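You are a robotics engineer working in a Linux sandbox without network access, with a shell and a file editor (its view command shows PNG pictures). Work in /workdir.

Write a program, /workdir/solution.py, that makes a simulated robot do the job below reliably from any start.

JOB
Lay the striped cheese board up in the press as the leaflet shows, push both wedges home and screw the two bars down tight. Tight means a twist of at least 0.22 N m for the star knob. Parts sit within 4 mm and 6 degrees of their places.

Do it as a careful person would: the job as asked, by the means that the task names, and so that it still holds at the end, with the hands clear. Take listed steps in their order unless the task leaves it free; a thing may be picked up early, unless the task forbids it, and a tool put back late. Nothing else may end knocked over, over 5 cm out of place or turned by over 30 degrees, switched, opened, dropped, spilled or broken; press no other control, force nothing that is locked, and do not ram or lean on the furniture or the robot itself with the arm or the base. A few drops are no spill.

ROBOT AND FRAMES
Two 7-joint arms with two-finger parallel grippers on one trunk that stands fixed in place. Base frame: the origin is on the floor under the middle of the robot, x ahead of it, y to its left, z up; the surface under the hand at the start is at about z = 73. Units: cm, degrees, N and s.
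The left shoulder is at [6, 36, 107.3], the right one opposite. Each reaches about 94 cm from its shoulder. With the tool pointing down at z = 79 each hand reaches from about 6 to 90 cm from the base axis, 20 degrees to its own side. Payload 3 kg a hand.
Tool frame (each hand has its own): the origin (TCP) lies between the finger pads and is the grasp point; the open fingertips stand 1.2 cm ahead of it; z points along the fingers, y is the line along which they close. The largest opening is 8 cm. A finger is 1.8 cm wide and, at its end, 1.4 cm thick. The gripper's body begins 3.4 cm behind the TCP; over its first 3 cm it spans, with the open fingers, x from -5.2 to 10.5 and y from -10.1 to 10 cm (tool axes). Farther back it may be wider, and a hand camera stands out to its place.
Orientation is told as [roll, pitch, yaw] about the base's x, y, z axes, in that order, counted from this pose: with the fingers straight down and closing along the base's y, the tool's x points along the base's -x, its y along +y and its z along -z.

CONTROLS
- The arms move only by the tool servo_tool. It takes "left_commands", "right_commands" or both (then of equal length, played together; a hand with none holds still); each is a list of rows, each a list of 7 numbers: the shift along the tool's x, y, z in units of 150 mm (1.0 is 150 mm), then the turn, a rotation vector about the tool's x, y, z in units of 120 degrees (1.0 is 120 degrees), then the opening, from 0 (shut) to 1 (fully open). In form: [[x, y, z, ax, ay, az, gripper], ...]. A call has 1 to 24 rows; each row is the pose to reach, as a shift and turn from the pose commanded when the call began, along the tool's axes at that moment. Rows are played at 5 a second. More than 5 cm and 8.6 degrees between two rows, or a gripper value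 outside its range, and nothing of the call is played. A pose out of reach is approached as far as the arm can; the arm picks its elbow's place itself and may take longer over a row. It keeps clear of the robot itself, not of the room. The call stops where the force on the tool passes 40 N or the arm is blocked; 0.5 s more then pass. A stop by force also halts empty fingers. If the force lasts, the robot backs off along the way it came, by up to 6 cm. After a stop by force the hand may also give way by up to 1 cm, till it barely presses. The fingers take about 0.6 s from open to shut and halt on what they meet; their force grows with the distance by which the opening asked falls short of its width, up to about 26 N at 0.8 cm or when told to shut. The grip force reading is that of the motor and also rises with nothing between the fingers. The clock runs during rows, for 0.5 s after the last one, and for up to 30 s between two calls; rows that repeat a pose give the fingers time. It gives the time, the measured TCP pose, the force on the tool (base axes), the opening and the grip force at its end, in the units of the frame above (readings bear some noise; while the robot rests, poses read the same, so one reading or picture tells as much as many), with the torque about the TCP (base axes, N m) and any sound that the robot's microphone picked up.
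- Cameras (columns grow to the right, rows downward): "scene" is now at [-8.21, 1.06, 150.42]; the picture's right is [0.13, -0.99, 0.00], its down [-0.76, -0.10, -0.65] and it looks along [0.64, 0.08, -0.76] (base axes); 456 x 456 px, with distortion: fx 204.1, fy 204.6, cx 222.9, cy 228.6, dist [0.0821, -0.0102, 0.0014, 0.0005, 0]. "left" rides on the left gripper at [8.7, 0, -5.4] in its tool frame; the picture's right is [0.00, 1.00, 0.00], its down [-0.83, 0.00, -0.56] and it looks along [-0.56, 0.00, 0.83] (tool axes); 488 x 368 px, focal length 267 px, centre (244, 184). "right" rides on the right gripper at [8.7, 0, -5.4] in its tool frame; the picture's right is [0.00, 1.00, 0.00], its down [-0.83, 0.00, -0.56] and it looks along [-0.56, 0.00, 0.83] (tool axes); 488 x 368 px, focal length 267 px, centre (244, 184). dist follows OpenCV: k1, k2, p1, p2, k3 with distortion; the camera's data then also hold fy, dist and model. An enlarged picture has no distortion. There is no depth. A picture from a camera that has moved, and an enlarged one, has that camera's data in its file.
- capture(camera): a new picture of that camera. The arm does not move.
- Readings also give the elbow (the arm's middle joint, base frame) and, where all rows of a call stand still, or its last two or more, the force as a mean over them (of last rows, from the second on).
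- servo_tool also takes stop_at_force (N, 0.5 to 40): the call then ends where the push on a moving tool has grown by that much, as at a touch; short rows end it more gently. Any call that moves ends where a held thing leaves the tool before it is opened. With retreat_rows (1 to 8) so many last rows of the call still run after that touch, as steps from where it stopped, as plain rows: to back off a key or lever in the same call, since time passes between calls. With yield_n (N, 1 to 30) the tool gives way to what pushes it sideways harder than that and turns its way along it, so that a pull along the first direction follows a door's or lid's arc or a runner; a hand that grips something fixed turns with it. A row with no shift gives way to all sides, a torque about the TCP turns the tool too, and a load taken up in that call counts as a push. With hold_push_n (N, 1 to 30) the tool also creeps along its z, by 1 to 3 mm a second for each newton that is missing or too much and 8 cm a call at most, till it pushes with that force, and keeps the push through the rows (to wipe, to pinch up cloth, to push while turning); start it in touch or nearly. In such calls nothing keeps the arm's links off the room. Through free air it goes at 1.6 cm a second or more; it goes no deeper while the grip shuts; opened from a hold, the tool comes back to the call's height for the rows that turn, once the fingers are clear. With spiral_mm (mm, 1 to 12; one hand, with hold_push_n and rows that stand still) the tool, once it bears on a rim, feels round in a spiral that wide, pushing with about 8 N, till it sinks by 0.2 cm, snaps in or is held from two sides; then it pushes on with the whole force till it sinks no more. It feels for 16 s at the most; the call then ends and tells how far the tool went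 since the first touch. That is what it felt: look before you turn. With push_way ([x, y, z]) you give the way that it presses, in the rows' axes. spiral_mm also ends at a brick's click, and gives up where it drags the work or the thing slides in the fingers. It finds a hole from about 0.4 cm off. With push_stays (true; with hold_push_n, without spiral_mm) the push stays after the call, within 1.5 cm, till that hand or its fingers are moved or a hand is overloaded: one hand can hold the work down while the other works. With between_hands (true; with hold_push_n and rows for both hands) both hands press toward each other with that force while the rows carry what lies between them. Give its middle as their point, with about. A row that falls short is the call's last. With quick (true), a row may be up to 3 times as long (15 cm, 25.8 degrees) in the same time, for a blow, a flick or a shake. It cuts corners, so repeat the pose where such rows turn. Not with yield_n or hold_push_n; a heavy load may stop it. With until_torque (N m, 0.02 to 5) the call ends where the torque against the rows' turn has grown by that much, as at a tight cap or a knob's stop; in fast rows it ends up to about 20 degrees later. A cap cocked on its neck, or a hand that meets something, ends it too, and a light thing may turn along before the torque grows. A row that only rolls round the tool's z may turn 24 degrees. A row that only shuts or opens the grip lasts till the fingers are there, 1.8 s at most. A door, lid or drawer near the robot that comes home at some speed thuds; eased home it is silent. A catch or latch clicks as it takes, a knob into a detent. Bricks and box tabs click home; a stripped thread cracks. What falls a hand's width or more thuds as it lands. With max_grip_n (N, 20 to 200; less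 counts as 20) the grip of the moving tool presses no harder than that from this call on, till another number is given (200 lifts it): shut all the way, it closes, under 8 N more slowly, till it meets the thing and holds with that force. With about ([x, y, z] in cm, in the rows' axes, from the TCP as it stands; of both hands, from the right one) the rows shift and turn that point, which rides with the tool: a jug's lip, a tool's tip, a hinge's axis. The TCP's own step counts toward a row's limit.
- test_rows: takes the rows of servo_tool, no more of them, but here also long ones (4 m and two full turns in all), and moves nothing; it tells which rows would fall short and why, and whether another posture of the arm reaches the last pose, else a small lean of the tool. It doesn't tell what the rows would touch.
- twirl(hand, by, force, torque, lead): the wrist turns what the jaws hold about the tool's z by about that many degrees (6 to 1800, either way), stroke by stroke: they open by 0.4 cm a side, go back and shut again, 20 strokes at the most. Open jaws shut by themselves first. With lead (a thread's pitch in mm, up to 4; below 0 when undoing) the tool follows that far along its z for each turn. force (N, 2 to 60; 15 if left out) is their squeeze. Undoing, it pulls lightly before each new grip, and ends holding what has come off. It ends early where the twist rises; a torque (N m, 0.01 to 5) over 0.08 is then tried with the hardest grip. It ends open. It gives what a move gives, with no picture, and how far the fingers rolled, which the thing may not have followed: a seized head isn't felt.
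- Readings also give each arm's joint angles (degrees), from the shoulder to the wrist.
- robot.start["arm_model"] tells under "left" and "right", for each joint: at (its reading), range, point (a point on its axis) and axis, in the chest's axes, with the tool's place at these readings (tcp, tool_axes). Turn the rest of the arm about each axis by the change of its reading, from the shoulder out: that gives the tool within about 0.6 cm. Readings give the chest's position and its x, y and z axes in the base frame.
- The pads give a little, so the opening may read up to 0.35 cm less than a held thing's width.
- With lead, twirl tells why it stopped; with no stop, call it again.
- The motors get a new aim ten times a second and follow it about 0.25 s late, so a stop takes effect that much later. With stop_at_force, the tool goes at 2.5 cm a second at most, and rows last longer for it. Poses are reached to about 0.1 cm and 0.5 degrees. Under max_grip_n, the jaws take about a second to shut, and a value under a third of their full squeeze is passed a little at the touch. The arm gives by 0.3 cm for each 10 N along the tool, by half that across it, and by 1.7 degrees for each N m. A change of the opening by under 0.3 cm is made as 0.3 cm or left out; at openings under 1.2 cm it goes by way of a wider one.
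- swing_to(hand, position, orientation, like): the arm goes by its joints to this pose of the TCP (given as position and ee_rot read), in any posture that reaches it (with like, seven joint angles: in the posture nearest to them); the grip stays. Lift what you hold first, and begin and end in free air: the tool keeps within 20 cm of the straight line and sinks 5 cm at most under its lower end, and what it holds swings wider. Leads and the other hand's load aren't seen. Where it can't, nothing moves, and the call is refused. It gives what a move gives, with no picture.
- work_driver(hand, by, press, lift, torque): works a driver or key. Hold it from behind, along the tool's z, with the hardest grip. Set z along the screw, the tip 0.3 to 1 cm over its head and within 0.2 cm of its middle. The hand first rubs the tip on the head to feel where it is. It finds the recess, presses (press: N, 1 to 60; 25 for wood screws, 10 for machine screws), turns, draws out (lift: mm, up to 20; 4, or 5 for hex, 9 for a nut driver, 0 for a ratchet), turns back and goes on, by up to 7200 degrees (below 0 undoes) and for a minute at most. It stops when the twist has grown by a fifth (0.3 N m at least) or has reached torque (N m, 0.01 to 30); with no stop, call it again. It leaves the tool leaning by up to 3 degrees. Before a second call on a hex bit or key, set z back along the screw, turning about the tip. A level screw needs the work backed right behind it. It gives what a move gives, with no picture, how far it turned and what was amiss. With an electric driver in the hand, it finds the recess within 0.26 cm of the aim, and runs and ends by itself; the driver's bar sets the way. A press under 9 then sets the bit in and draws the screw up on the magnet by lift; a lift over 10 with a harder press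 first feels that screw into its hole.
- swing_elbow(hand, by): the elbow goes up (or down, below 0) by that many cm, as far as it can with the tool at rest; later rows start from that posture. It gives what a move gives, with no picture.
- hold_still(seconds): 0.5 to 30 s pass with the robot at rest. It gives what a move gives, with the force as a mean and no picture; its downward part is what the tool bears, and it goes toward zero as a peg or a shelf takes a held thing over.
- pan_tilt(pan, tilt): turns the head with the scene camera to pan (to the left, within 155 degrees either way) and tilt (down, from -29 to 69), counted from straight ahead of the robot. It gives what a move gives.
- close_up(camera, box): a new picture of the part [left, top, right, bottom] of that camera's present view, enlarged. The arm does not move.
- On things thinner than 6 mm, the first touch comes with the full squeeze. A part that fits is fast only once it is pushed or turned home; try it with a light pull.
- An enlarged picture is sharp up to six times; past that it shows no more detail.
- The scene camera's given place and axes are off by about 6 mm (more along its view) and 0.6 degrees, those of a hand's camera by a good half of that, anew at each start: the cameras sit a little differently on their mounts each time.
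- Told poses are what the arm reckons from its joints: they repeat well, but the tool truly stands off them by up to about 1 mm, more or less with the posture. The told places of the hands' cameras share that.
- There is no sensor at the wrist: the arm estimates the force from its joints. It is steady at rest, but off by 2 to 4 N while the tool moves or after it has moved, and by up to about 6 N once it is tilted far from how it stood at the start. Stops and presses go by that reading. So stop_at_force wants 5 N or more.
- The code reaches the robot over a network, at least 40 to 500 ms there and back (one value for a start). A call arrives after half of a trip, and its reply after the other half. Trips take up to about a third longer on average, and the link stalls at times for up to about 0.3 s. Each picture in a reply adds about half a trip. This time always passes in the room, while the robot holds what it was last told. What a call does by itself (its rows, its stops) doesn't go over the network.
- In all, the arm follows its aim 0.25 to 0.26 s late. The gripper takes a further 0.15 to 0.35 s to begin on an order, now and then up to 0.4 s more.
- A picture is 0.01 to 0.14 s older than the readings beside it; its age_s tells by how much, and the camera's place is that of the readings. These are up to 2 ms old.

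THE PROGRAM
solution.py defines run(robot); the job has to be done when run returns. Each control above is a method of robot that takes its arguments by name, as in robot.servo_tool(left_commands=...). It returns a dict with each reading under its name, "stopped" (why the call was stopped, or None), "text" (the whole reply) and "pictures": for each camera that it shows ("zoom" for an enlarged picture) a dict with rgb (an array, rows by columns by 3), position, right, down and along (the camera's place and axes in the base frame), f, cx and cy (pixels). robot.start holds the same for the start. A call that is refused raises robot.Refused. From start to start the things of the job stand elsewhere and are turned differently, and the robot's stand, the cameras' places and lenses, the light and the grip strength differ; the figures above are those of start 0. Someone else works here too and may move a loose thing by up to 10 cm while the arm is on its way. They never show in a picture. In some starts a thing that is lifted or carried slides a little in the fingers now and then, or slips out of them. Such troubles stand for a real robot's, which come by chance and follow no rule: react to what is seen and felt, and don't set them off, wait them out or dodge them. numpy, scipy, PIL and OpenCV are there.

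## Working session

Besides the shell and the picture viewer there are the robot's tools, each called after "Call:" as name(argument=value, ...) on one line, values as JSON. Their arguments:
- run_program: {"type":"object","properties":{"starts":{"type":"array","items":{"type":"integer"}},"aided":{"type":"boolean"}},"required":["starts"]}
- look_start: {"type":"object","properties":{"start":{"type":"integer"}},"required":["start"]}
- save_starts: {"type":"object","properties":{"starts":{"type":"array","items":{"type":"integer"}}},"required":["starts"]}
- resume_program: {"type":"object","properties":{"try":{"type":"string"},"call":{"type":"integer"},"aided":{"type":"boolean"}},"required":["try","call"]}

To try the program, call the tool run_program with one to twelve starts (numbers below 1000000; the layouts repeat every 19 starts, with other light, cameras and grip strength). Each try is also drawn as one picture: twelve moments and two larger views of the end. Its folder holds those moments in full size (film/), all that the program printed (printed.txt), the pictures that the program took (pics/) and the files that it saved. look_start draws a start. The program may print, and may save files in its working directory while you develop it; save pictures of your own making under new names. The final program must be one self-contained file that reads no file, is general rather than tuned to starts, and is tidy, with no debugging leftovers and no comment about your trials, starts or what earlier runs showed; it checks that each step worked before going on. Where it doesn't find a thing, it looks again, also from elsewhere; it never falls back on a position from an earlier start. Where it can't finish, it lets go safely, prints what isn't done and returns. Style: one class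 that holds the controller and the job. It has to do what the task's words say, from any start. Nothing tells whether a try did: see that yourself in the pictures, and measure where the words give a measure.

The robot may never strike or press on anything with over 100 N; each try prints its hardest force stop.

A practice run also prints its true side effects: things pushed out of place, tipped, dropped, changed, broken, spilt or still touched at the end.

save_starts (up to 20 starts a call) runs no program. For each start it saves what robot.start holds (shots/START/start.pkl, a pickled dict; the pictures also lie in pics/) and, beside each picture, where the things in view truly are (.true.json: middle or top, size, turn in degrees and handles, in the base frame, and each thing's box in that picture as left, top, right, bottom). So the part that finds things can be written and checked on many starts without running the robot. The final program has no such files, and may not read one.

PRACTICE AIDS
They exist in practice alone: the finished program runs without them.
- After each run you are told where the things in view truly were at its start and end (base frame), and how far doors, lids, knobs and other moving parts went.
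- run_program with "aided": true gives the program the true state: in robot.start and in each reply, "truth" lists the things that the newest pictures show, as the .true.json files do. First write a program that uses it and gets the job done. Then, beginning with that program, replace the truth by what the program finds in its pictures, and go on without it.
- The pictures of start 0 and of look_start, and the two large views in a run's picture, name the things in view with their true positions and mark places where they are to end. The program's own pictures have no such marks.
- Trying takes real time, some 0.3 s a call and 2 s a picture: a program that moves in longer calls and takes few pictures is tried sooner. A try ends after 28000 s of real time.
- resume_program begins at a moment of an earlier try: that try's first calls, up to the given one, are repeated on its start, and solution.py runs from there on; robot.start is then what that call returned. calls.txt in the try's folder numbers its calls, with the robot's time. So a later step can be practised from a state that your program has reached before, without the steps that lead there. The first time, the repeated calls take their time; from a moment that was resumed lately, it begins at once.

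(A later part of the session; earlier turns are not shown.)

```bash
cd /workdir; cat src/50_survey.py src/55_stock.py
```

```text
    # ---------------------------------------------------------------- finding the parts

    def solids(self, parts=()):
        """The convex pieces of the press and of some parts, which may hide other things."""
        things = [(PRESS, self.press)] + [(part.shape, part.at) for part in parts]
        return [moved_planes(at, planes) for shape, at in things
                for planes in shape.solids[:4] + shape.solids[12:]]

    def blockers(self, views, points, parts):
        """Those solids that stand between any of the views and the points."""
        return [planes for planes in self.solids(parts)
                if any(hidden_by(planes, view.camera[:3, 3], points).any() for view in views)]

    def best_views(self, views, points, count):
        """The views that show the points best."""
        merits = [self.in_sight(view, points).mean()
                  / np.linalg.norm(view.camera[:3, 3] - points.mean(0)) for view in views]
        return [views[k] for k in np.argsort(merits)[::-1][:count] if merits[k] > 0]

    @staticmethod
    def outside(part, points):
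        """How far points lie outside the box of a part."""
        return (np.abs(carry(inverse(part.at), points)) - part.shape.half).max(-1)

    def unexplained(self, points, parts, margin):
        """Which of the points belong neither to the press nor to one of the parts."""
        local = carry(inverse(self.press), points)
        gaps = [(local @ planes[:, :3].T + planes[:, 3]).max(1) for planes in PRESS.solids]
        return np.min(gaps + [self.outside(part, points) for part in parts], 0) > margin

    def colour_likeness(self, views, kind, points, blockers=()):
        """How well, 0 to 1, each point has the colour of that kind of part; NaN if unseen."""
        total, count = 0, 0
        for view in views:
            lab = sample(view.lab, project(view, points))
            lightness = lab[:, :1] + 16
            tint = np.hstack([np.log(lightness), lab[:, 1:] / lightness]) - TINTS[kind]
            self.last_tint = np.median(tint, 0) + TINTS[kind]  # DEV
            spread = 0.15 if kind == "knob" else 0.09 + 0.16 * np.linalg.norm(TINTS[kind][1:])
            seen = self.in_sight(view, points, blockers)
            total += seen / (1 + np.sum((tint / (0.5, spread, spread)) ** 2, 1) ** 2)
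            count += seen
        return total / np.where(count, count, np.nan)

    @staticmethod
    def upper_face(shape, at, rows, columns, share=0.6):
        """A grid of points on the middle of the face that looks up, or a ring round its bore."""
        if shape is KNOB and at[2, 2] < -0.7:
            return carry(at, np.insert(circle(0.65, rows * columns), 2, -shape.half[2], 1))
        axis = np.abs(at[2, :3]).argmax()
        grid = list(itertools.product(np.linspace(-share, share, rows),
                                      np.linspace(-0.5, 0.5, columns)))
        if shape is KNOB and axis < 2:
            return carry(at, np.insert(grid, 2, 0.5, 1) * shape.half)
        return carry(at, np.insert(grid, axis, np.sign(at[2, axis]), 1) * shape.half)

    def colour_fit(self, views, kind, at, blockers=()):
        """How well, 0 to 1, the face that looks up has the colour of that kind of part."""
        spots = self.upper_face(SHAPES[kind], at, 9, 3, 0.8 if kind in BEAMS else 0.5)
        likeness = self.colour_likeness(views, kind, spots + 0.05 * UP, blockers)
        return np.nansum(likeness) / (np.isfinite(likeness).sum() + 0.1)

    def plainness(self, views, shape, at):
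        """Near 1 if the face that looks up is plain, near 0 if it is as busy as a drawing."""
        spots = self.upper_face(shape, at, 7, 6)
        faces = [sample(view.lab, project(view, spots)).reshape(7, 6, 3) for view in views]
        steps = [np.linalg.norm(np.diff(faces, axis=axis), axis=3).mean() for axis in (1, 2)]
        return 1 / (1 + (np.mean(steps) / 9) ** 6)

    def judged(self, views, kind, at, blockers=()):
        """A part's record, with a score from its edges, its ends and its colour."""
        shape = SHAPES[kind]
        score = self.support(views, shape, at, blockers)
        if shape.ends:
            seen = [self.support(views, end, at, blockers) for end in shape.ends
                    if sum(len(self.visible_edges(v, end, at, blockers)) for v in views) > 6]
            score = 0.6 * score + 0.4 * min(seen, default=0.3)
        else:
            score *= self.plainness(views, shape, at)
        score *= 0.4 + 0.6 * self.colour_fit(views, kind, at, blockers)
        on_press = np.abs(carry(inverse(self.press), at[:3, 3])[:2]).max() < 14 + shape.half[0] / 2
        foot = carry(at, shape.points)[:, 2].min()
        around = self.ground[self.ground_tree.query(at[:2, 3], 60)[1]]
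        ringed = not shape.ends and np.linalg.norm((around.mean(0) - at[:3, 3])[:2]) < 2
        ground = np.percentile(around[:, 2], 12) if ringed else BENCH
        score *= np.interp(foot - ground, (-1.8, -0.4), (0, 1))
        score *= foot < self.press[2, 3] + (STUD_TOP + 1 if on_press else 0.5)
        return Record(kind=kind, shape=shape, at=at, score=score, misses=0)

    def polished(self, views, finds, blockers, keep, reach=0.5):
        """The best of some rough finds, drawn onto the edges; a new tilt has to be worth it."""
        fits = []
        for part in sorted(finds, key=lambda part: -part.score)[:keep]:
            for stiffness in (FREE,) if part.shape.ends else (FREE, LEVEL):
                at = self.fit(views, part.shape, part.at, reach, stiffness, blockers)
                fits.append((self.judged(views, part.kind, at, blockers), stiffness is LEVEL))
        return max(fits, key=lambda fit: fit[0].score + 0.04 * fit[1], default=(None,))[0]

    def turned_right(self, views, part, blockers):
        """Decides between the ways in which a part would look almost the same."""
        if part.score < (0.7 if part.shape.ends else 0.4) * LEAST_SCORE:
            return part
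        finds = [self.judged(views, part.kind, part.at @ twin, blockers)
                 for twin in part.shape.look_alikes]
        return self.polished(views, finds, blockers, len(finds), 0.4)

    @staticmethod
    def lines_in(view):
        """Straight edges of a view, in space, that are long enough to belong to a strip or bar."""
        for channel in (2.5 * view.lab[..., 0], 3 * view.lab[..., 1] + 2 * view.lab[..., 2] + 20):
            found = cv2.createLineSegmentDetector().detect(np.uint8(np.clip(channel, 0, 255)))[0]
            for ends in [] if found is None else found.reshape(-1, 2, 2):
                if np.linalg.norm(ends[1] - ends[0]) < 25:
                    continue
                pixels = np.linspace(*ends, 20)
                points = on_level(view, pixels, sample(view.heights, pixels / 2)[:, None])
                points = points[np.isfinite(points[:, 2])]
                if len(points) >= 8:
                    a, b = (np.median(half, 0) for half in np.array_split(points, 2))
                    if 2.5 < np.linalg.norm(b - a) < 15 and abs(unit(b - a)[2]) < 0.4:
                        yield np.array([1.5 * a - 0.5 * b, 1.5 * b - 0.5 * a])

    def beam_along(self, ends, views, kinds, known):
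        """The strip or bar that best explains a line in space as one of its upper edges."""
        along = unit(ends[1] - ends[0])
        across = unit(np.cross(UP, along))
        frame = pose(ends.mean(0), np.column_stack([along, across, np.cross(along, across)]))
        spine = carry(frame, [(x, 0, 0) for x in range(-12, 13, 4)])
        views = self.best_views(views, spine, 7)[::2]
        blockers = self.blockers(views, spine - 2 * UP, known)
        finds = []
        for side, kind in itertools.product((-1, 1), kinds if views else ()):
            shape = SHAPES[kind]
            guesses = [frame @ spin((roll, 0, 0)) @ pose(
                np.abs(turn((quarter, 0, 0)) @ shape.half) * (0, side, -1), turn((quarter, 0, 0)))
                for roll in (0, -25, 25) for quarter in ((0,) if shape is WIDE else (0, 90))]
            if self.colour_fit(views, kind, guesses[0], blockers) > 0.2:
                slide = max(shape.half[0] - np.linalg.norm(ends[1] - ends[0]) / 2, 0) + 1.5
                finds += [self.judged(views, kind, at, blockers) for at in self.hunt(
                    views, shape, guesses, (slide, 0.25, 0.25), 0.25, 2, blockers, frame)]
        best = self.polished(views, [p for p in finds if p.score > 0.15], blockers, 3)
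        return best and self.turned_right(views, best, blockers)

    def find_beams(self, views, kinds, known):
        """All strips and bars of those kinds that the views show, besides the known parts."""
        found, tried = [], np.zeros((0, 2, 3))
        lines = [ends for view in views[::2] for ends in self.lines_in(view)
                 if BENCH + 1 < ends[:, 2].mean() < self.press[2, 3] + 8]
        for ends in sorted(lines, key=lambda ends: -np.linalg.norm(ends[1] - ends[0])):
            sure = known + [part for part in found if part.score > 0.6]
            points = np.linspace(*ends, 5)[1:-1]
            if (not self.unexplained(points, sure, 0.5).any()
                    or np.sum(off_lines(points, tried).max(0) < 0.4) >= 2):
                continue
            tried = np.vstack([tried, ends[None]])
            part = self.beam_along(ends, views, kinds, sure)
            if part and part.score > LEAST_SCORE:
                found.append(part)
        return self.without_doubles(found, known)

    @staticmethod
    def ways_to_lie(kind):
        """Orientations to try for a wedge or knob: on its foot, on another side, and leaning."""
        if kind == "wedge":
            leaning = [(roll, pitch) for roll in (0, 30, 60) for pitch in range(0, 180, 30)
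                       if roll or pitch % 90]
            return [[turn(UP * yaw) @ turn((roll, 0, 0)) @ turn((0, pitch, 0))
                     for roll, pitch in tilts for yaw in range(0, 360, 15)]
                    for tilts in ([(0, 0)], [(90, 0), (-90, 0), (0, -90), (0, 98), (180, 0)], leaning)]
        tiers = (([0], range(0, 60, 10), [0]), ([180], range(0, 60, 10), [0]),
                 ([51, 90], range(0, 360, 8), [0]), ([28, 150], range(0, 360, 20), [0, 15, 30, 45]))
        return [[turn(UP * yaw) @ turn((roll, 0, 0)) @ turn(UP * lobe)
                 for roll, yaw, lobe in itertools.product(*tier)] for tier in tiers]

    def patches(self, views, kind, points):
        """Middles of the patches among some points that have the colour of a kind of part."""
        points = thinned(points[np.argsort(-points[:, 2])], (1, 1, 1000))
        weights, middles = np.nan_to_num(self.colour_likeness(views, kind, points)) ** 2, []
        heaps = cKDTree(points).query_ball_point(points, 2.2)
        for heap in sorted(heaps, key=lambda heap: -weights[heap].sum()):
            if weights[heap].sum() < 1:
                break
            middle = np.average(points[heap], 0, weights[heap])
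            if all(np.linalg.norm(middle - other) > 2.8 for other in middles):
                middles.append(middle)
        return middles[:40]

    def small_near(self, views, kind, middle, known, tiers=None):
        """The wedge or knob that fits best about a place, its likelier ways to lie tried first."""
        shape, best = SHAPES[kind], None
        middle = np.r_[middle[:2], max(middle[2], self.ground_at(middle[None])[0][0] + 1.2)]
        blockers = self.blockers(views, middle + shape.points, known)
        for ways in self.ways_to_lie(kind)[:tiers]:
            guesses = [pose(middle, axes) for axes in ways]
            for span, step, keep in (((2, 2, 0.8), 0.4, 12), ((0.9, 0.9, 0.45), 0.15, 5)):
                guesses = self.hunt(views, shape, guesses, span, step, keep, blockers)
            finds = [self.judged(views, kind, at, blockers) for at in guesses]
            part = self.turned_right(views, self.polished(views, finds, blockers, 2), blockers)
            if not best or part.score > best.score + 0.04:
                best = part
            if best.score > CLEAR_SCORE:
                break
        return best

    def find_small(self, views, kind, surfaces, known):
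        """Wedges or knobs where the relief stands out, has their colour and is within reach."""
        def about(middle, tiers=None):
            near = self.best_views(views, middle + SHAPES[kind].points, 7)[::2]
            return self.small_near(near, kind, middle, known, tiers)

        reach = np.min([np.linalg.norm((surfaces - shoulder)[:, :2], axis=1)
                        for shoulder in self.shoulder.values()], 0)
        points = surfaces[(surfaces[:, 2] > np.minimum(self.ground_at(surfaces)[0], BENCH + 1) + 0.7)
                          & (surfaces[:, 2] < self.press[2, 3] + 9) & (reach < 94)
                          & self.unexplained(surfaces, known, 0.8)]
        middles = [top - UP * 0.6 * SHAPES[kind].half[2]
                   for top in (self.patches(views, kind, points) if len(points) else ())]
        standing = [about(middle, 1) for middle in middles]
        found = self.without_doubles([part for part in standing if part.score > 0.64], known)
        order = [k for k in np.argsort([-part.score for part in standing])
                 if self.unexplained(middles[k][None], found, 1.5)[0]]
        for k in order[:10]:
            if sum(part.score > 0.64 for part in found) < self.missing()[kind]:
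                found = self.without_doubles(found + [about(middles[k])], known)
        return [part for part in found if part.score > LEAST_SCORE]

    def without_doubles(self, found, known):
        """The finds, best first, less those that claim the space of the press or a better one."""
        kept = []
        for part in sorted(found, key=lambda part: -part.score):
            core = list(itertools.product(np.linspace(-0.6, 0.6, 9), *[(-0.6, 0.6)] * 2))
            if self.unexplained(carry(part.at, core * part.shape.half), known + kept, 0).all():
                kept.append(part)
        return kept

    # ---------------------------------------------------------------- keeping track of the bench

    def get_to_know_bench(self):
        """Calibrates both cameras and finds the parts, the bare ground and what is in the way."""
        for hand in SIDE:
            self.rest(hand, self.parking(hand))
        self.press, views = self.spot_press(), []
        for hand in SIDE:
            ring, others = self.circle_press(hand), self.overfly(hand, *self.half_bench(hand))
            self.calibrate(hand, ring, others)
            views += [self.view_of(view.picture, hand) for view in others]
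            del ring, others
            self.rest(hand, self.parking(hand))
        edges, surfaces = self.relief(views)
        self.map_ground(surfaces)
        doubts = self.take_stock(views, surfaces)
        self.map_ground(surfaces)
        self.map_clutter(edges, surfaces)
        self.settle_doubts(doubts)

    def known(self, but=None):
        return [part for part in self.loose + self.seated if part is not but]

    def lying(self, kind):
        return [part for part in self.loose if part.kind == kind]

    def missing(self):
        return COUNTS - Counter(part.kind for part in self.known())

    def forget(self, part):
        self.loose = [other for other in self.loose if other is not part]

    def take_stock(self, views, surfaces):
        """Adds sure finds of missing parts to the loose ones; gives the finds that are less sure."""
        def accept(finds):
            for part in finds:
                if part.score > SURE_SCORE and self.missing()[part.kind]:
                    self.loose.append(part)
                    self.log("found", part.kind, part.at[:3, 3], round(bearing(part.at[:3, 0])), round(angle_between(part.at[:3, 2], UP)), part.score)  # DEV
            return [part for part in finds if part.score <= SURE_SCORE]

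        kinds = [kind for kind in BEAMS if self.missing()[kind]]
        doubts = accept(self.find_beams(views, kinds, self.known())) if kinds else []
        for kind in ("knob", "wedge"):
            if self.missing()[kind]:
                doubts += accept(self.find_small(views, kind, surfaces, self.known()))
        return doubts

    def settle_doubts(self, doubts, least=0.45):
        """Looks closely at the likeliest of some finds, as long as such parts are missing."""
        doubts = [part for part in doubts if self.missing()[part.kind]]
        for part in self.without_doubles(doubts, self.known())[:6]:
            if (self.missing()[part.kind] and self.inspect(part) > least
                    and self.without_doubles([part], self.known())):
                self.loose.append(part)
        self.clutter = self.clutter[self.unexplained(self.clutter, self.loose, 1.1)]

    def map_ground(self, surfaces):
        mat = self.press[2, 3] - PRESS_FOOT
        bare = (np.abs(surfaces[:, 2] - (BENCH + mat) / 2) < 1.4) & self.unexplained(
            surfaces, self.loose, 1.5)
        feet = []
        for part in self.loose:
            skin = carry(part.at, part.shape.skin)
            feet.append(skin[skin[:, 2] < min(skin[:, 2].min() + 0.4, mat + 0.5)])
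        self.ground = np.vstack([surfaces[bare]] + feet)
        self.ground_tree = cKDTree(self.ground[:, :2])
        self.far_edge = np.percentile(self.ground[:, 0], 99) - 2

    def map_clutter(self, edges, surfaces):
        """Keeps what else stands on the bench, with the unseen room behind and over tall things."""
        mat = self.press[2, 3] - PRESS_FOOT
        edges = edges[(edges[:, 2] > mat + 0.8) & self.unexplained(edges, self.loose, 1.1)]
        plain = surfaces[(surfaces[:, 2] > mat + 3) & self.unexplained(surfaces, self.loose, 3.5)]
        if len(edges):
            plain = plain[cKDTree(edges).query(plain)[0] > 2.5]
        points = np.vstack([edges, plain])
        points = points[cKDTree(points).query_ball_point(points, 1.6, return_length=True) > 5]
        tall = thinned(points[points[:, 2] > mat + 4.5], 1.5)
        behind = np.vstack([tall + (step, 0, 0) for step in np.arange(1.5, 16, 1.5)])
        points = np.vstack([points, behind[~self.ground_at(behind)[1]]])
        points[:, 2] += np.clip(1.2 * (points[:, 2] - mat - 7), 0, 4)
        self.clutter = thinned(points[np.argsort(-points[:, 2])], (0.7, 0.7, 1000))

    def ground_at(self, points):
        """The height of the bare bench or mat under each point, and whether it was seen there."""
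        distances, nearest = self.ground_tree.query(points[:, :2], 7)
        return np.median(self.ground[nearest, 2], 1), distances[:, 2] < 2.5

    def search_again(self, kind, at):
        """Searches round a pose, then all the bench from ever new places, for a kind of part."""
        first, (x, y) = self.nearest_hand(at), at[:2, 3]
        rounds = [(first, (min(x, 80) - np.array([2, 11]), np.clip(y, -42, 42) + np.r_[-10:11:7]))]
        rounds += [(hand, self.half_bench(hand, shift + self.chance.uniform(0, 2)))
                   for shift in (1, 4, -3) for hand in (first, OTHER[first])]
        for count, (hand, places) in enumerate(rounds):
            self.log("searching", kind, hand)  # DEV
            self.jaws(hand, WIDEST)
            self.travel(hand, self.parking(hand))
            self.straighten(hand)
            views = self.overfly(hand, *places)
            self.loose = [part for part in self.loose if self.still_there(views, part)]
            doubts = self.take_stock(views, self.relief(views)[1])
            self.settle_doubts(doubts, 0.45 if count < 3 else 0.4)
            if not self.missing()[kind] or count > 1 and self.lying(kind):
                return

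    def still_there(self, views, part):
        """Whether a known part is where it was, as far as the views can tell."""
        points = carry(part.at, part.shape.points)
        views = self.best_views(views, points, 7)[::2]
        views = [view for view in views if self.in_sight(view, points).mean() > 0.7]
        if len(views) < 2 or np.linalg.norm(views[0].camera[:2, 3] - part.at[:2, 3]) > 28:
            return True
        found = self.polished(views, [part], self.blockers(views, points, self.known(part)), 1)
        return found.score > 0.45
```

```bash
cd /workdir; cat src/60_room.py src/65_pick.py
```

```text
    # ---------------------------------------------------------------- keeping clear of things

    def obstacles(self, centre, radius, but=None):
        """Points of all things near a place, each with how wide a berth it needs."""
        known = np.vstack([carry(self.press, PRESS.skin)]
                          + [carry(part.at, part.shape.skin) for part in self.known(but)])
        points = np.vstack([known, self.clutter])
        berths = np.r_[np.full(len(known), 0.25), np.full(len(self.clutter), 0.9)]
        near = np.linalg.norm(points[:, :2] - centre[:2], axis=1) < radius
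        return Record(points=points[near], berths=berths[near])

    def headroom(self, tool, opening, obstacles, care=1.0, load=None):
        """How far a hand, with the load that it may hold, could sink before it met something."""
        shape = hand_shape(round(opening, 1))
        solids = list(shape.solids)
        low = np.vstack([carry(tool, shape.body) - 0.3 * UP, carry(tool, shape.fingers) + 0.15 * UP])
        if load:
            solids.append((carry(load.grip, load.part.shape.points),
                           moved_planes(load.grip, load.part.shape.hull)))
            low = np.vstack([low, carry(tool, solids[-1][0])])
        rooms = [np.min(low[:, 2] - self.ground_at(low)[0])]
        for k, (piece, planes) in enumerate(solids):
            (west, south, _), (east, north, _) = np.sort(carry(tool, piece), 0)[[0, -1]]
            x, y, _ = obstacles.points.T
            under = (x > west - 3) & (x < east + 3) & (y > south - 3) & (y < north + 3)
            if under.any():
                rooms.append(room_below(moved_planes(tool, planes), obstacles.points[under],
                                        care * (obstacles.berths[under] + 0.5 * (k >= 4))))
        return min(rooms)

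    def comfortable(self, hand, tool):
        """Whether an arm takes a pose with its wrist well bent, and inside the bench's far edge."""
        outward = (tool[:3, 3] - self.shoulder[hand]) * (1, 1, 0)
        return (FOLDED < self.stretch(hand, tool) < WRIST_REACH
                and self.winding(hand, tool) < 148
                and carry(tool, hand_shape(0).body)[:, 0].max() < self.far_edge
                and 90 - angle_between(outward, tool[:3, 2]) < max(np.linalg.norm(outward) - 35, 12))

    def parking(self, hand):
        return self.hand_pose((40, 50 * SIDE[hand], OVERHEAD), 0)

    def park(self, hand):
        if not close(self.parking(hand), self.tool(hand), 2, 10):
            self.go_over(hand, self.parking(hand))

    def straighten(self, hand):
        """Brings the elbow back on top, since it creeps sideways over many moves."""
        if abs(self.reading[hand + "_joint angles"][2]) < 35:
            return
        self.log("straighten", hand, self.reading[hand + "_joint angles"])  # DEV
        with contextlib.suppress(InterruptedError):
            self.park(hand)
        if self.tool(hand)[2, 3] > OVERHEAD - 8:
            self.reading = self.robot.swing_to(
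                hand=hand, position=self.parking(hand)[:3, 3].tolist(), orientation=[0, 0, 0],
                like=PARKED_JOINTS)
            self.log("straightened", self.reading[hand + "_joint angles"], self.reading["stopped"])  # DEV

    def travel(self, hand, goal):
        """Sends the other hand out of the way, then goes to a pose in free air."""
        self.park(OTHER[hand])
        self.go_over(hand, goal)

    def go_over(self, hand, goal):
        """Goes up, across at the lowest height that clears everything, and down to a pose."""
        start = self.tool(hand)
        ends = np.array([start[:3, 3], goal[:3, 3]])
        obstacles = self.obstacles(ends.mean(0), np.linalg.norm(ends[1] - ends[0]) / 2 + 28)
        load = self.held if self.held and self.held.hand == hand else None
        opening = max(self.width(hand), self.opening[hand])
        height = max(at[2, 3] + 2.3 - self.headroom(at, opening, obstacles, 2, load)
                     for at in [start] + self.line(hand, start, goal, 2.0))
        stops = [start] + [raised(at, max(height - at[2, 3], 0)) for at in (start, goal)] + [goal]
        poses = [self.within_reach(hand, at, -0.1)
                 for a, b, step in zip(stops, stops[1:], (2.5, 4.0, 2.0))
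                 for at in self.line(hand, a, b, step)]
        if not self.play(hand, poses + poses[-1:]):
            raise InterruptedError(self.reading["stopped"] or f"the {hand} arm falls short")

    def hover(self, hand, tool):
        """Goes as near to a pose as the hand can safely get."""
        tool = self.within_reach(hand, tool)
        room = self.headroom(tool, self.opening[hand], self.obstacles(tool[:3, 3], 20), 2)
        self.travel(hand, raised(tool, max(2.4 - room, 0)))

    def look_from(self, hand, eye, points):
        """An enlarged view of some points from about that place."""
        self.opening[hand] = WIDEST
        self.hover(hand, pose(eye, FINGERS_DOWN) @ pose(-CAMERA_MOUNT[:3, 3]))
        return self.picture(hand, points)

    def touch(self, hand, goal, force=6, step=0.3):
        """Moves gently toward a pose; True if the hand met something on the way."""
        return not self.move(hand, goal, step, stop_at_force=force)

    def let_go(self, hand, by=1.0):
        """Opens a little and draws the fingers out along themselves, then upward."""
        self.jaws(hand, self.width(hand) + by)
        self.held = None
        self.move(hand, raised(self.tool(hand) @ pose((0, 0, -2)), 2.5), 1.0)

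    # ---------------------------------------------------------------- picking up

    def nearest_hand(self, at):
        return min(SIDE, key=lambda hand: np.linalg.norm(self.shoulder[hand] - at[:3, 3]))

    def look_twice(self, hand, points, aside):
        """Two close views of some points, from either side of a place with a free line of sight."""
        def blocked(eye):
            gaps = self.clutter[:, None] - np.linspace(points.mean(0), eye, 12)[2:]
            return np.any((np.linalg.norm(gaps[..., :2], axis=2) < 1.3) & (gaps[..., 2] > 0))

        size = np.linalg.norm(np.ptp(points, axis=0))
        pairs = [[points.mean(0) + (-0.45 * size, shift, 17 + 0.12 * size) + way * np.array(aside)
                  for way in (SIDE[hand], -SIDE[hand])] for shift in (0, 4, -4, 8, -8, 11, -11)]
        return [self.look_from(hand, eye, points)
                for eye in min(pairs, key=lambda pair: sum(map(blocked, pair)))]

    def refound(self, views, part, slide=1.5):
        """The part as the views show it near the pose that it was thought to have."""
        blockers = self.blockers(views, carry(part.at, part.shape.skin), self.known(part))
        guesses = [turned(part.at, UP * k * 20 / part.shape.half[0]) for k in range(-3, 3)]
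        near = self.hunt(views, part.shape, guesses, (slide, 1.5, 0.5), 0.25, 2, blockers,
                         spin(UP * bearing(part.at[:3, 0])))
        finds = [self.judged(views, part.kind, at, blockers) for at in [part.at] + near]
        return self.turned_right(views, self.polished(views, finds, blockers, 3, 0.35), blockers)

    def inspect(self, part):
        """Measures a loose part from close by; gives its score."""
        around = carry(part.at, corners(-part.shape.half - 1.5, part.shape.half + 1.5))
        across = unit(np.cross(UP, part.at[:3, 0])) if part.shape.ends else np.array([0, 1.2, 0])
        views = self.look_twice(self.nearest_hand(part.at), around, 6 * across)
        found = self.refound(views, part)
        for enough in (CLEAR_SCORE,) if part.shape.ends else (CLEAR_SCORE, 0.5):
            if found.score < enough:
                rival = (self.refound(views, part, 11) if part.shape.ends else
                         self.small_near(views, part.kind, found.at[:3, 3], self.known(part)))
                found = rival if rival.score > found.score + 0.02 else found
        self.log("inspected", part.kind, found.at[:3, 3], found.at[:3, 0], found.at[:3, 2], found.score, self.truth_error(found))  # DEV
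        part.at, part.score = levelled(found.at, 16 / part.shape.half[0]), found.score
        return found.score

    @staticmethod
    def grasp_in(shape, stance, offset, depth, pitch=0, askew=(0, 0, 0), aside=0, cost=0.0):
        """A tool's pose on a part, and the grip, or the part's pose in the tool's frame, it gives.

        The tool may come askew and off-centre, since the closing jaws draw the part square.
        """
        points = carry(inverse(stance), shape.points)
        middle, width = (points[:, 1].min() + points[:, 1].max()) / 2, np.ptp(points[:, 1])
        top = points[np.abs(points[:, 1] - middle) > 0.46 * width, 2].max()
        tool = (stance @ pose((-offset, middle, top - depth / 2)) @ spin((0, pitch, 0))
                @ pose(UP * (FINGERTIP - depth / 2), FINGERS_DOWN))
        return Record(grip=inverse(tool), width=width, depth=depth, cost=cost,
                      tool=turned(tool, stance[:3, :3] @ askew) @ pose((0, aside, 0)),
                      trusted=not aside and (shape is not KNOB or abs(askew[0]) < 6))

    def grasps(self, part, depth, draws=0):
        """Ways to take a part from above, the plainest first: the usual ones, or some at random."""
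        shape, found = part.shape, []
        if shape.ends:
            skews, offsets, pitches, cants = (0,), (0, -1.5, 1.5, -3.5, 3, 5.5), (0, 12), (0,)
        else:
            skews, offsets, pitches = (0, -15, 15, -30, 30), (0,), (0, 12, 24, 35, 44, 52)
            cants = (0, -16, 16, -27, 27)
        stances = [stance for stance in shape.stances if (part.at @ stance)[2, 2] > 0.68]
        for stance in stances:
            roll = np.degrees(np.arctan2(*(part.at @ stance)[2, 1:3]))
            ways = itertools.product(
                skews, offsets, {min(depth, deep) for deep in (depth, 1.15, 0.75, 0.3)},
                cants if abs(roll) < 10 else (0, 0.35 * roll, 0.7 * roll, roll),
                {way * pitch for pitch in pitches for way in (-1, 1)}, [0])
            if draws:
                ways = self.chance.uniform((-30, -0.7, 0.3, -32, -58, -1.7),
                                           (30, 0.7, depth, 32, 58, 1.7), (draws // len(stances), 6))
            for skew, offset, deep, cant, pitch, aside in ways:
                cost = (0.5 * abs(offset) + 2 * abs(aside) + 4 * (depth - deep) + 0.15 * abs(skew)
                        + abs(pitch) * (0.3 if shape.ends else 0.05) + (cant / 12) ** 2
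                        + abs(cant - roll) * (0.05 if shape.ends else 0.3)
                        + part.misses * self.chance.uniform(0, 4))
                if deep > 0.7 or abs(pitch) > 30:
                    found.append((stance, shape.offset + offset, deep, pitch,
                                  (cant - roll, 0, skew), aside, cost))
        return (self.grasp_in(shape, *way) for way in sorted(found, key=lambda way: way[-1]))

    @staticmethod
    def span(shape, grip):
        """How wide the jaws have to be for a part that lies so between them."""
        return 2 * np.abs(carry(grip, shape.points)[:, 1]).max()

    def plan_grasp(self, part, step, draws=0, best=None):
        """The best free grasp: one that serves at the seat, else one that can right the part."""
        obstacles = self.obstacles(part.at[:3, 3], 34, part)
        hands = [self.nearest_hand(part.at), OTHER[self.nearest_hand(part.at)]]
        wide = 1.0 if part.shape.ends else 1.4
        for grasp, hand in ((g, h) for g in self.grasps(part, step.depth, draws) for h in hands):
            tool = part.at @ grasp.tool
            if best and best.cost < grasp.cost:
                break
            span = grasp.width if part.shape.ends else self.span(part.shape, inverse(grasp.tool))
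            if span > WIDEST - 0.5 or not self.comfortable(hand, tool):
                continue
            cost = (grasp.cost + (hand != hands[0]) + self.detour(hand, grasp, step)
                    + 2 * max(self.stretch(hand, tool) + 1.5 - WRIST_REACH, 0)
                    + self.winding(hand, tool) / 400)
            for gap, care, toll in ((0.5, 0.4, 4), (wide, 1.0, 1), (wide, 2.2, 0)):
                opening = min(span + gap, WIDEST)
                if best and best.cost <= cost or self.headroom(tool, opening, obstacles, care) <= 0:
                    break
                if not best or cost + toll < best.cost:
                    best = Record(**dict(vars(grasp), cost=cost + toll), hand=hand, part=part,
                                  opening=opening)
        return best

    def detour(self, hand, grasp, step):
        """The cost of what has to follow a grasp before the part can go to its seat."""
        if self.placing(hand, grasp, step) is not None:
            return 0
        return 10 + 0.2 * self.ways_to_rest(SHAPES[step.kind], grasp.grip)[0][0]

    @staticmethod
    def backed_off(tool, distance):
        """A pose moved up between the two faces that the fingers hold."""
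        return pose(distance * unit(UP - tool[2, 1] * tool[:3, 1])) @ tool

    def close_on(self, grasp):
        """Takes a last look, feels down round the part and grips it."""
        hand, part = grasp.hand, grasp.part
        self.opening[hand] = grasp.opening
        self.travel(hand, self.backed_off(part.at @ grasp.tool, 4.3))
        views = [self.picture(hand)]
        blockers = self.blockers(views, carry(part.at, part.shape.skin), self.known(part))
        at = self.fit(views, part.shape, part.at, 0.3, RESTING, blockers)
        score = self.judged(views, part.kind, at, blockers).score
        self.log("last look", hand, (at - part.at)[:3, 3], score, "cost", grasp.cost, "rot", self.reading[hand + "_ee_rot"], "grip", grasp.grip[:3, 3])  # DEV
        part.misses += 1
        if score < LEAST_SCORE / part.misses:
            raise InterruptedError(f"the {part.kind} is not where it was")
        part.at = at
        self.settle(hand, self.backed_off(at @ grasp.tool, 2.5))
        self.touch(hand, at @ grasp.tool, 7, 0.45)
        short = (self.tool(hand) - at @ grasp.tool)[:3, 3]
        if short[2] > max(grasp.depth - 0.7, 0.2):
            self.move(hand, self.backed_off(self.tool(hand), 3), 1.0)
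            raise InterruptedError(f"the fingers find no room round the {part.kind}")
        self.jaws(hand, 0, max_grip_n=200)
        self.log("closed", self.width(hand), grasp.width, short)  # DEV
        if not 1 < self.width(hand) < grasp.opening - 0.2:
            self.let_go(hand, grasp.opening - self.width(hand))
            raise InterruptedError(f"the fingers missed the {part.kind}")
        other = grasp.grip @ spin((90, 0, 0)) if part.shape.ends else inverse(grasp.tool)
        misfits = [abs(self.span(part.shape, grip) - PAD_GIVE - self.width(hand))
                   for grip in (grasp.grip, other)]
        if misfits[1] < misfits[0] - (0.02 if part.shape.ends else 0.15):
            grasp.grip, grasp.trusted = other, bool(part.shape.ends)
        grasp.grip = pose(-short @ self.tool(hand)[:3, :3] * (1, 0, 1)) @ grasp.grip
        self.held, grasp.width, part.misses = grasp, self.width(hand), 0
        self.forget(part)

    def regard_load(self):
        """Measures how the held part lies in the fingers now; gives the view that shows it."""
        held, shape = self.held, self.held.part.shape
        view = self.picture(held.hand)
        if self.width(held.hand) < 0.8:
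            raise InterruptedError(f"the {held.part.kind} slipped out")
        views = [Record(**dict(vars(view), camera=inverse(self.tool(held.hand)) @ view.camera))]
        guesses = [spin((0, pitch * 11 / shape.half.max(), 0)) @ held.grip
                   for pitch in np.arange(-8, 8.1) * (2 if shape.ends else 0.8)]
        fits = [self.fit(views, shape, at, 0.3, IN_FINGERS)
                for at in [held.grip] + self.hunt(views, shape, guesses, (2, 0, 1), 0.15, 3)]
        slides = [np.abs(carry(at, shape.points) - carry(held.grip, shape.points)).max()
                  for at in fits]
        scores = [self.support(views, shape, at) - 0.12 * np.sqrt(slide)
                  for at, slide in zip(fits, slides)]
        self.log("load", self.width(held.hand), np.array(scores), (fits[np.argmax(scores)] - held.grip)[:3, 3], turn_of(fits[np.argmax(scores)] @ inverse(held.grip)), self.truth_error(Record(kind=held.part.kind, at=self.tool(held.hand) @ fits[np.argmax(scores)])))  # DEV
        if max(scores) > (0.25 if shape.ends else 0.33):
            held.grip = fits[np.argmax(scores)]
        return view

    def take_up(self, step):
        """Picks up the handiest part for a step, or makes room round one if none is free."""
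        parts, seat = self.lying(step.kind), self.press @ step.seat

        def effort(part):
            grasp = self.plan_grasp(part, step)
            return ((grasp.cost if grasp else 60) + 20 * max(SURE_SCORE - part.score, 0)
                    + 0.03 * np.linalg.norm((part.at - seat)[:3, 3]))

        fresh = [part for part in parts if part is self.stray]
        part = self.stray = fresh[0] if fresh else min(parts, key=effort)
        if self.inspect(part) < 0.3:
            self.forget(part)
            self.lost = part
        elif self.on_track(part, step):
            self.forget(part)
            self.finish(self.nearest_hand(seat), part, step)
        else:
            grasp = self.plan_grasp(part, step)
            if not part.shape.ends and (grasp is None or grasp.cost > 20):
                grasp = self.plan_grasp(part, step, 12000, grasp)
            if grasp is None or part.misses > 2:
                self.drag(part)
                return
            self.close_on(grasp)
            self.move(grasp.hand, self.backed_off(self.tool(grasp.hand), 3.5), 1.2)
            self.regard_load()
```

```bash
cd /workdir; cat src/67_regrip.py src/89_dev.py src/90_run.py
```

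```text
    # ---------------------------------------------------------------- parts that lie badly

    def way_out(self, hand, part):
        """The level direction in which a part best gets into the open and within reach."""
        skin = carry(part.at, part.shape.skin)
        others = self.obstacles(part.at[:3, 3], 200, part).points
        fixed = np.vstack([self.ground, self.clutter, carry(self.press, PRESS.skin)]
                          + [carry(other.at, other.shape.skin) for other in self.seated])
        trees = [(cKDTree(points[points[:, 2] > skin[:, 2].min() + height, :2]), enough, weight)
                 for points, height, enough, weight in (
                     (fixed, 0.7, 3, 1.0), (others, 0.7, 3, 0.3), (others, 6, 12, 0.3))]

        def openness(points):
            reach = np.linalg.norm((points.mean(0) - self.shoulder[hand])[:2])
            return (sum(weight * np.minimum(tree.query(points[:, :2])[0], enough).mean()
                        for tree, enough, weight in trees)
                    + 0.5 * self.ground_at(points)[1].mean() - 0.3 * max(reach - 76, 0))

        return max(np.insert(circle(1, 24), 2, 0, 1),
                   key=lambda way: sum(openness(skin + way * k) for k in (1, 2, 3, 4.5)))

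    def dragging(self, hand, part, way):
        """The pose and opening with which a fingertip bears on a part, with room to draw it."""
        skin, obstacles = carry(part.at, part.shape.skin), self.obstacles(part.at[:3, 3], 34, part)
        top = np.r_[skin[skin[:, 2] > skin[:, 2].max() - 0.7, :2].mean(0), skin[:, 2].max()]
        if part.shape.ends:
            top = part.at[:3, 3] + UP * (np.abs(part.at[2, 1:3]) @ part.shape.half[1:])
        outward, best = unit(np.cross(UP, self.shoulder[hand] - top)), None
        for lean, askew, yaw, behind, (opening, pieces) in itertools.product(
                (0, 15, 28, 37, 45), (0, -18, 18), range(0, 360, 12),
                (-0.3,) if part.shape.ends else (0.7, 0, -0.7),
                ((0, (0, 2)), (WIDEST, (0,)), (WIDEST, (2,)))):
            tool = self.hand_pose((0, 0, 0), yaw, turn(UP * askew) @ outward * lean)
            tips = carry(tool, np.vstack([hand_shape(opening).solids[k][0] for k in pieces]))
            low = tips[:, 2].min()
            tool[:3, 3] = top - behind * way - np.r_[tips[tips[:, 2] < low + 0.15, :2].mean(0), low]
            cost = (lean / 100 + 0.1 * bool(opening) + 0.5 * abs(tool[2, 1]) - 0.7 * behind
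                    + 0.3 * max(self.stretch(hand, tool) + 1.5 - WRIST_REACH, 0))
            if best and best.cost <= cost or not self.comfortable(hand, tool):
                continue
            for care, weight in ((0.5, 3), (1.2, 0.5), (2.2, 0.2)):
                room = min(self.headroom(pose(way * k) @ tool, opening, obstacles, care) + k / 4
                           for k in (0, 4.5))
                cost += weight * np.clip(0.5 - room, 0, 2.5)
            if cost < (best.cost if best else 6):
                best = Record(tool=tool, opening=opening, cost=cost)
        return best

    def drag(self, part):
        """Draws a hemmed-in part into the open with a fingertip on its top."""
        hand = self.nearest_hand(part.at)
        way = self.way_out(hand, part)
        plan = self.dragging(hand, part, way)
        if plan is None:
            raise InterruptedError(f"a {part.kind} lies where no hand can get at it")
        self.log("drag", part.kind, way, plan.cost, plan.opening, self.heading(hand, plan.tool)[:2])  # DEV
        self.opening[hand] = plan.opening
        self.travel(hand, raised(plan.tool, 3))
        self.touch(hand, raised(plan.tool, -1.5), 5, 0.2)
        start = self.tool(hand)
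        stroke = np.r_[0, 0:4.6:0.35, 4.2:2.2:-0.35] if part.shape.ends else np.r_[0, 0:5.5:0.3]
        self.play(hand, [pose(way * k) @ start for k in stroke],
                  hold_push_n=7, push_way=(-start[2, :3]).tolist())
        self.log("dragged", (self.tool(hand) - plan.tool)[:3, 3], (start - plan.tool)[2, 3], self.force(hand), self.reading["stopped"])  # DEV
        self.move(hand, raised(self.tool(hand), 3), 1.0)
        part.at, part.misses = pose(way * 0.8 * stroke[-1]) @ part.at, 0

    def hand_over(self):
        """Passes a beam that lay on its side to the other hand, which takes it the right way up."""
        giver, part, shape = self.held.hand, self.held.part, self.held.part.shape
        taker, offset = OTHER[giver], -self.held.grip[0, 3]
        lean = np.array([SIDE[giver] * 45, 0, 0])
        self.travel(giver, self.hand_pose((50 + offset, 0, BENCH + 24), 180, -lean))
        self.regard_load()
        at = self.tool(giver) @ self.held.grip
        wanted = inverse(self.hand_pose((0, 0, 0), 0, lean)) @ at
        grasp = min((self.grasp_in(shape, stance, max(shape.offset, 9.5 - offset), shape.depth)
                     for stance in shape.stances),
                    key=lambda grasp: np.linalg.norm(turn_of(wanted @ grasp.tool)))
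        self.opening[taker] = grasp.width + 1.2
        self.go_over(taker, at @ grasp.tool @ pose((0, 0, -14)))
        self.settle(taker, at @ grasp.tool @ pose((0, 0, -3)))
        if not self.touch(taker, at @ grasp.tool, 9, 0.45):
            self.jaws(taker, 0, max_grip_n=200)
        self.log("handover", self.width(taker), grasp.width, self.reading[taker + "_ee_rot"], self.force(taker), self.force(giver))  # DEV
        if abs(self.width(taker) - grasp.width) < 0.5:
            self.held = Record(**vars(grasp), hand=taker, part=part)
        empty = OTHER[self.held.hand]
        self.jaws(empty, max(self.width(empty), grasp.width) + 1.2)
        self.move(empty, self.tool(empty) @ pose((0, 0, -14)), 2.0)
        self.park(empty)
        self.regard_load()

    def free_spots(self, shape, axes, near):
        """Poses in which a part, so turned, would lie on bare level ground; the nearest first."""
        spots = self.level_grid((34, -46), (80, 47), 2.0, 0).reshape(-1, 3)
        outline = thinned(shape.skin @ axes.T * (1, 1, 0), 2.0)
        outline = thinned((outline[:, None] + corners((-1.5, -1.5, 0), (1.5, 1.5, 0)))
                          .reshape(-1, 3), 2.0)
        points = (spots[:, None] + outline).reshape(-1, 3)
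        heights, seen = (values.reshape(len(spots), -1) for values in self.ground_at(points))
        gaps = cKDTree(self.obstacles(near, 200).points[:, :2]).query(points[:, :2])[0]
        gaps = gaps.reshape(len(spots), -1).min(1)
        spots[:, 2] = np.median(heights, 1) - (shape.points @ axes.T)[:, 2].min()
        costs = (np.linalg.norm(spots - near, axis=1) + 60 * np.ptp(heights, axis=1)
                 + 60 * (1 - seen.mean(1)) - 8 * np.minimum(gaps, 3))
        low, high = np.percentile(self.ground[:, :2], (1, 99), axis=0)
        inside = ((points[:, :2] > low) & (points[:, :2] < high - 3)).reshape(len(spots), -1).all(1)
        fit = inside & (gaps > 1.1) & (np.ptp(heights, axis=1) < 0.8) & (seen.mean(1) > 0.6)
        return [pose(spot, axes) for spot in spots[fit][np.argsort(costs[fit])]]

    @staticmethod
    def ways_to_rest(shape, grip):
        """How a part so gripped can be laid on level ground, the most nearly upright way first.

        Each way is given as its cost and as the upward direction in the tool's frame.
        """
        ups, ways = shape.ups @ grip[:3, :3].T, [(200, -UP)]
        tilts = arccos(np.max([shape.ups @ twin[:3, 2] for twin in shape.twins], 0))
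        for ease in (0, 6, 12):
            leans = np.radians(np.maximum(arccos(-ups[:, 2:]) - ease, 0))
            eased = np.sin(leans) * unit(ups * (1, 1, 0)) - np.cos(leans) * UP
            spare = ((hand_shape(0).body @ eased.T).min(0)
                     - (carry(grip, shape.points) @ eased.T).min(0))
            costs = tilts + ease + 17 * leans[:, 0] + 4 * np.maximum(1.5 - spare, 0)
            fit = (leans[:, 0] < 1) & (spare > 0.35)
            ways += zip(costs[fit], eased[fit])
        return sorted(ways, key=lambda way: way[0])

    def resting_poses(self, step):
        """Places to put the held part down where the hand that is to seat it can take it."""
        held, shape, seat = self.held, self.held.part.shape, self.press @ step.seat
        shoulders = np.array([self.shoulder[hand] for hand in (held.hand, self.nearest_hand(seat))])
        near = shoulders.mean(0) * (1, 0.7, 0) + (52, 0, BENCH)

        def strain(tool):
            along = abs((tool @ held.grip)[:3, 0] @ seat[:3, 0]) * bool(shape.ends)
            return self.winding(held.hand, pose(near) @ tool) / 150 - along + abs(tool[0, 2])

        def handy(at):
            reaches = np.linalg.norm((shoulders - at[:3, 3])[:, :2], axis=1)
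            return (37 < reaches.min() and reaches.max() < 75
                    and self.comfortable(held.hand, at @ inverse(held.grip)))

        for _, up in self.ways_to_rest(shape, held.grip):
            way = self.hand_pose((0, 0, 0), 0, swing(FINGERS_DOWN @ up, UP))
            for tool in sorted((turned(way, UP * yaw) for yaw in range(0, 360, 30)), key=strain):
                spots = self.free_spots(shape, (tool @ held.grip)[:3, :3], near)
                yield from itertools.islice(filter(handy, spots), 25)

    def put_aside(self, step):
        """Sets the held part down in the open, to be taken anew."""
        held = self.held
        for at in self.resting_poses(step):
            tool = at @ inverse(held.grip)
            if self.headroom(tool, held.width + 1, self.obstacles(at[:3, 3], 34)) > 0:
                break
        else:
            raise RuntimeError(f"there is no room to put a {held.part.kind} down")
        self.log("put aside", at[:3, 3], at[:3, 2], self.heading(held.hand, tool)[:2])  # DEV
        self.travel(held.hand, raised(tool, 5))
        self.touch(held.hand, raised(tool, 0.6), 8, 0.5)
        self.touch(held.hand, raised(self.tool(held.hand), -1.4), 5, 0.2)
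        if self.width(held.hand) < 0.8:
            raise InterruptedError(f"the {held.part.kind} slipped out")
        if self.tool(held.hand)[2, 3] > tool[2, 3] + 1.3:
            self.clutter = np.vstack([self.clutter, carry(at, held.part.shape.skin)])
            raise InterruptedError("something lies where the bench was bare")
        held.part.at = self.tool(held.hand) @ held.grip
        self.loose.append(held.part)
        self.let_go(held.hand)

    def change_grip(self, step):
        shape, grip = self.held.part.shape, self.held.grip
        if shape.ends and max(-(grip @ twin)[2, 2] for twin in shape.twins) < 0.5:
            self.hand_over()
        else:
            self.put_aside(step)

    def log(self, *what):  # DEV
        print("%.0f" % self.reading["t"], *[np.round(w, 2) if isinstance(w, (float, np.floating, np.ndarray)) else w for w in what], file=open("log.txt", "a"))  # DEV

    def truth_error(self, part):  # DEV
        things = [t for t in getattr(self.robot, "last_truth", None) or () if part.kind in t["name"].split()]  # DEV
        if not things: return ""  # DEV
        t = min(things, key=lambda t: np.linalg.norm(part.at[:3, 3] - t["centre"]))  # DEV
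        return "ERR %s yaw %s tilt %s" % (np.round(part.at[:3, 3] - t["centre"], 2), t["yaw"], t["tilt"])  # DEV

    def checkpoint(self):  # DEV
        import pickle  # DEV
        slim = lambda parts: [(p.kind, p.at, p.score) for p in parts]  # DEV
        state = {k: getattr(self, k) for k in ("mount_error", "balance", "press", "ground", "far_edge", "clutter")}  # DEV
        pickle.dump((state, slim(self.loose), slim(self.seated)), open("state%d.pkl" % len(self.seated), "wb"))  # DEV
        self.log("CHECKPOINT", len(self.seated), "call", self.robot.calls)  # DEV

    def restore(self, steps):  # DEV
        if not STATE: return False  # DEV
        import pickle, base64, zlib  # DEV
        state, loose, seated = pickle.loads(zlib.decompress(base64.b64decode(STATE)))  # DEV
        vars(self).update(state); self.ground = np.float64(self.ground); self.clutter = np.float64(self.clutter); self.ground_tree = cKDTree(self.ground[:, :2])  # DEV
        self.loose, self.seated = ([Record(kind=k, shape=SHAPES[k], at=at, score=s, misses=0) for k, at, s in parts] for parts in (loose, seated))  # DEV
        for step in steps[:len(seated)]: step.done = True  # DEV
        return True  # DEV


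class Spy:  # DEV
    def __init__(self, robot): self.robot, self.calls, self.last_truth, self.start, self.Refused = robot, 0, None, robot.start, robot.Refused  # DEV
    def __getattr__(self, name):  # DEV
        def call(**options):  # DEV
            reply = getattr(self.robot, name)(**options); self.calls += 1  # DEV
            if name in ("capture", "close_up"): self.last_truth = reply.get("truth")  # DEV
            odd = {k: str(v)[:110] for k, v in reply.items() if k not in self.start and not any(w in k for w in ("truth", "rolled", "strokes", "mean", "allow", "taken"))}  # DEV
            if odd or "limit" in str(reply.get("stopped")): print("   call", self.calls, odd, reply.get("stopped"), file=open("log.txt", "a"))  # DEV
            return reply  # DEV
        return call  # DEV
STATE, STOP_AFTER, TIME_CAP, WANTED = None, 99, 3300, lambda job, step: True  # DEV
def run(robot):
    np.set_printoptions(precision=2, suppress=True, linewidth=200); robot = Spy(robot)  # DEV
    CheeseBoardJob(robot).run()
```

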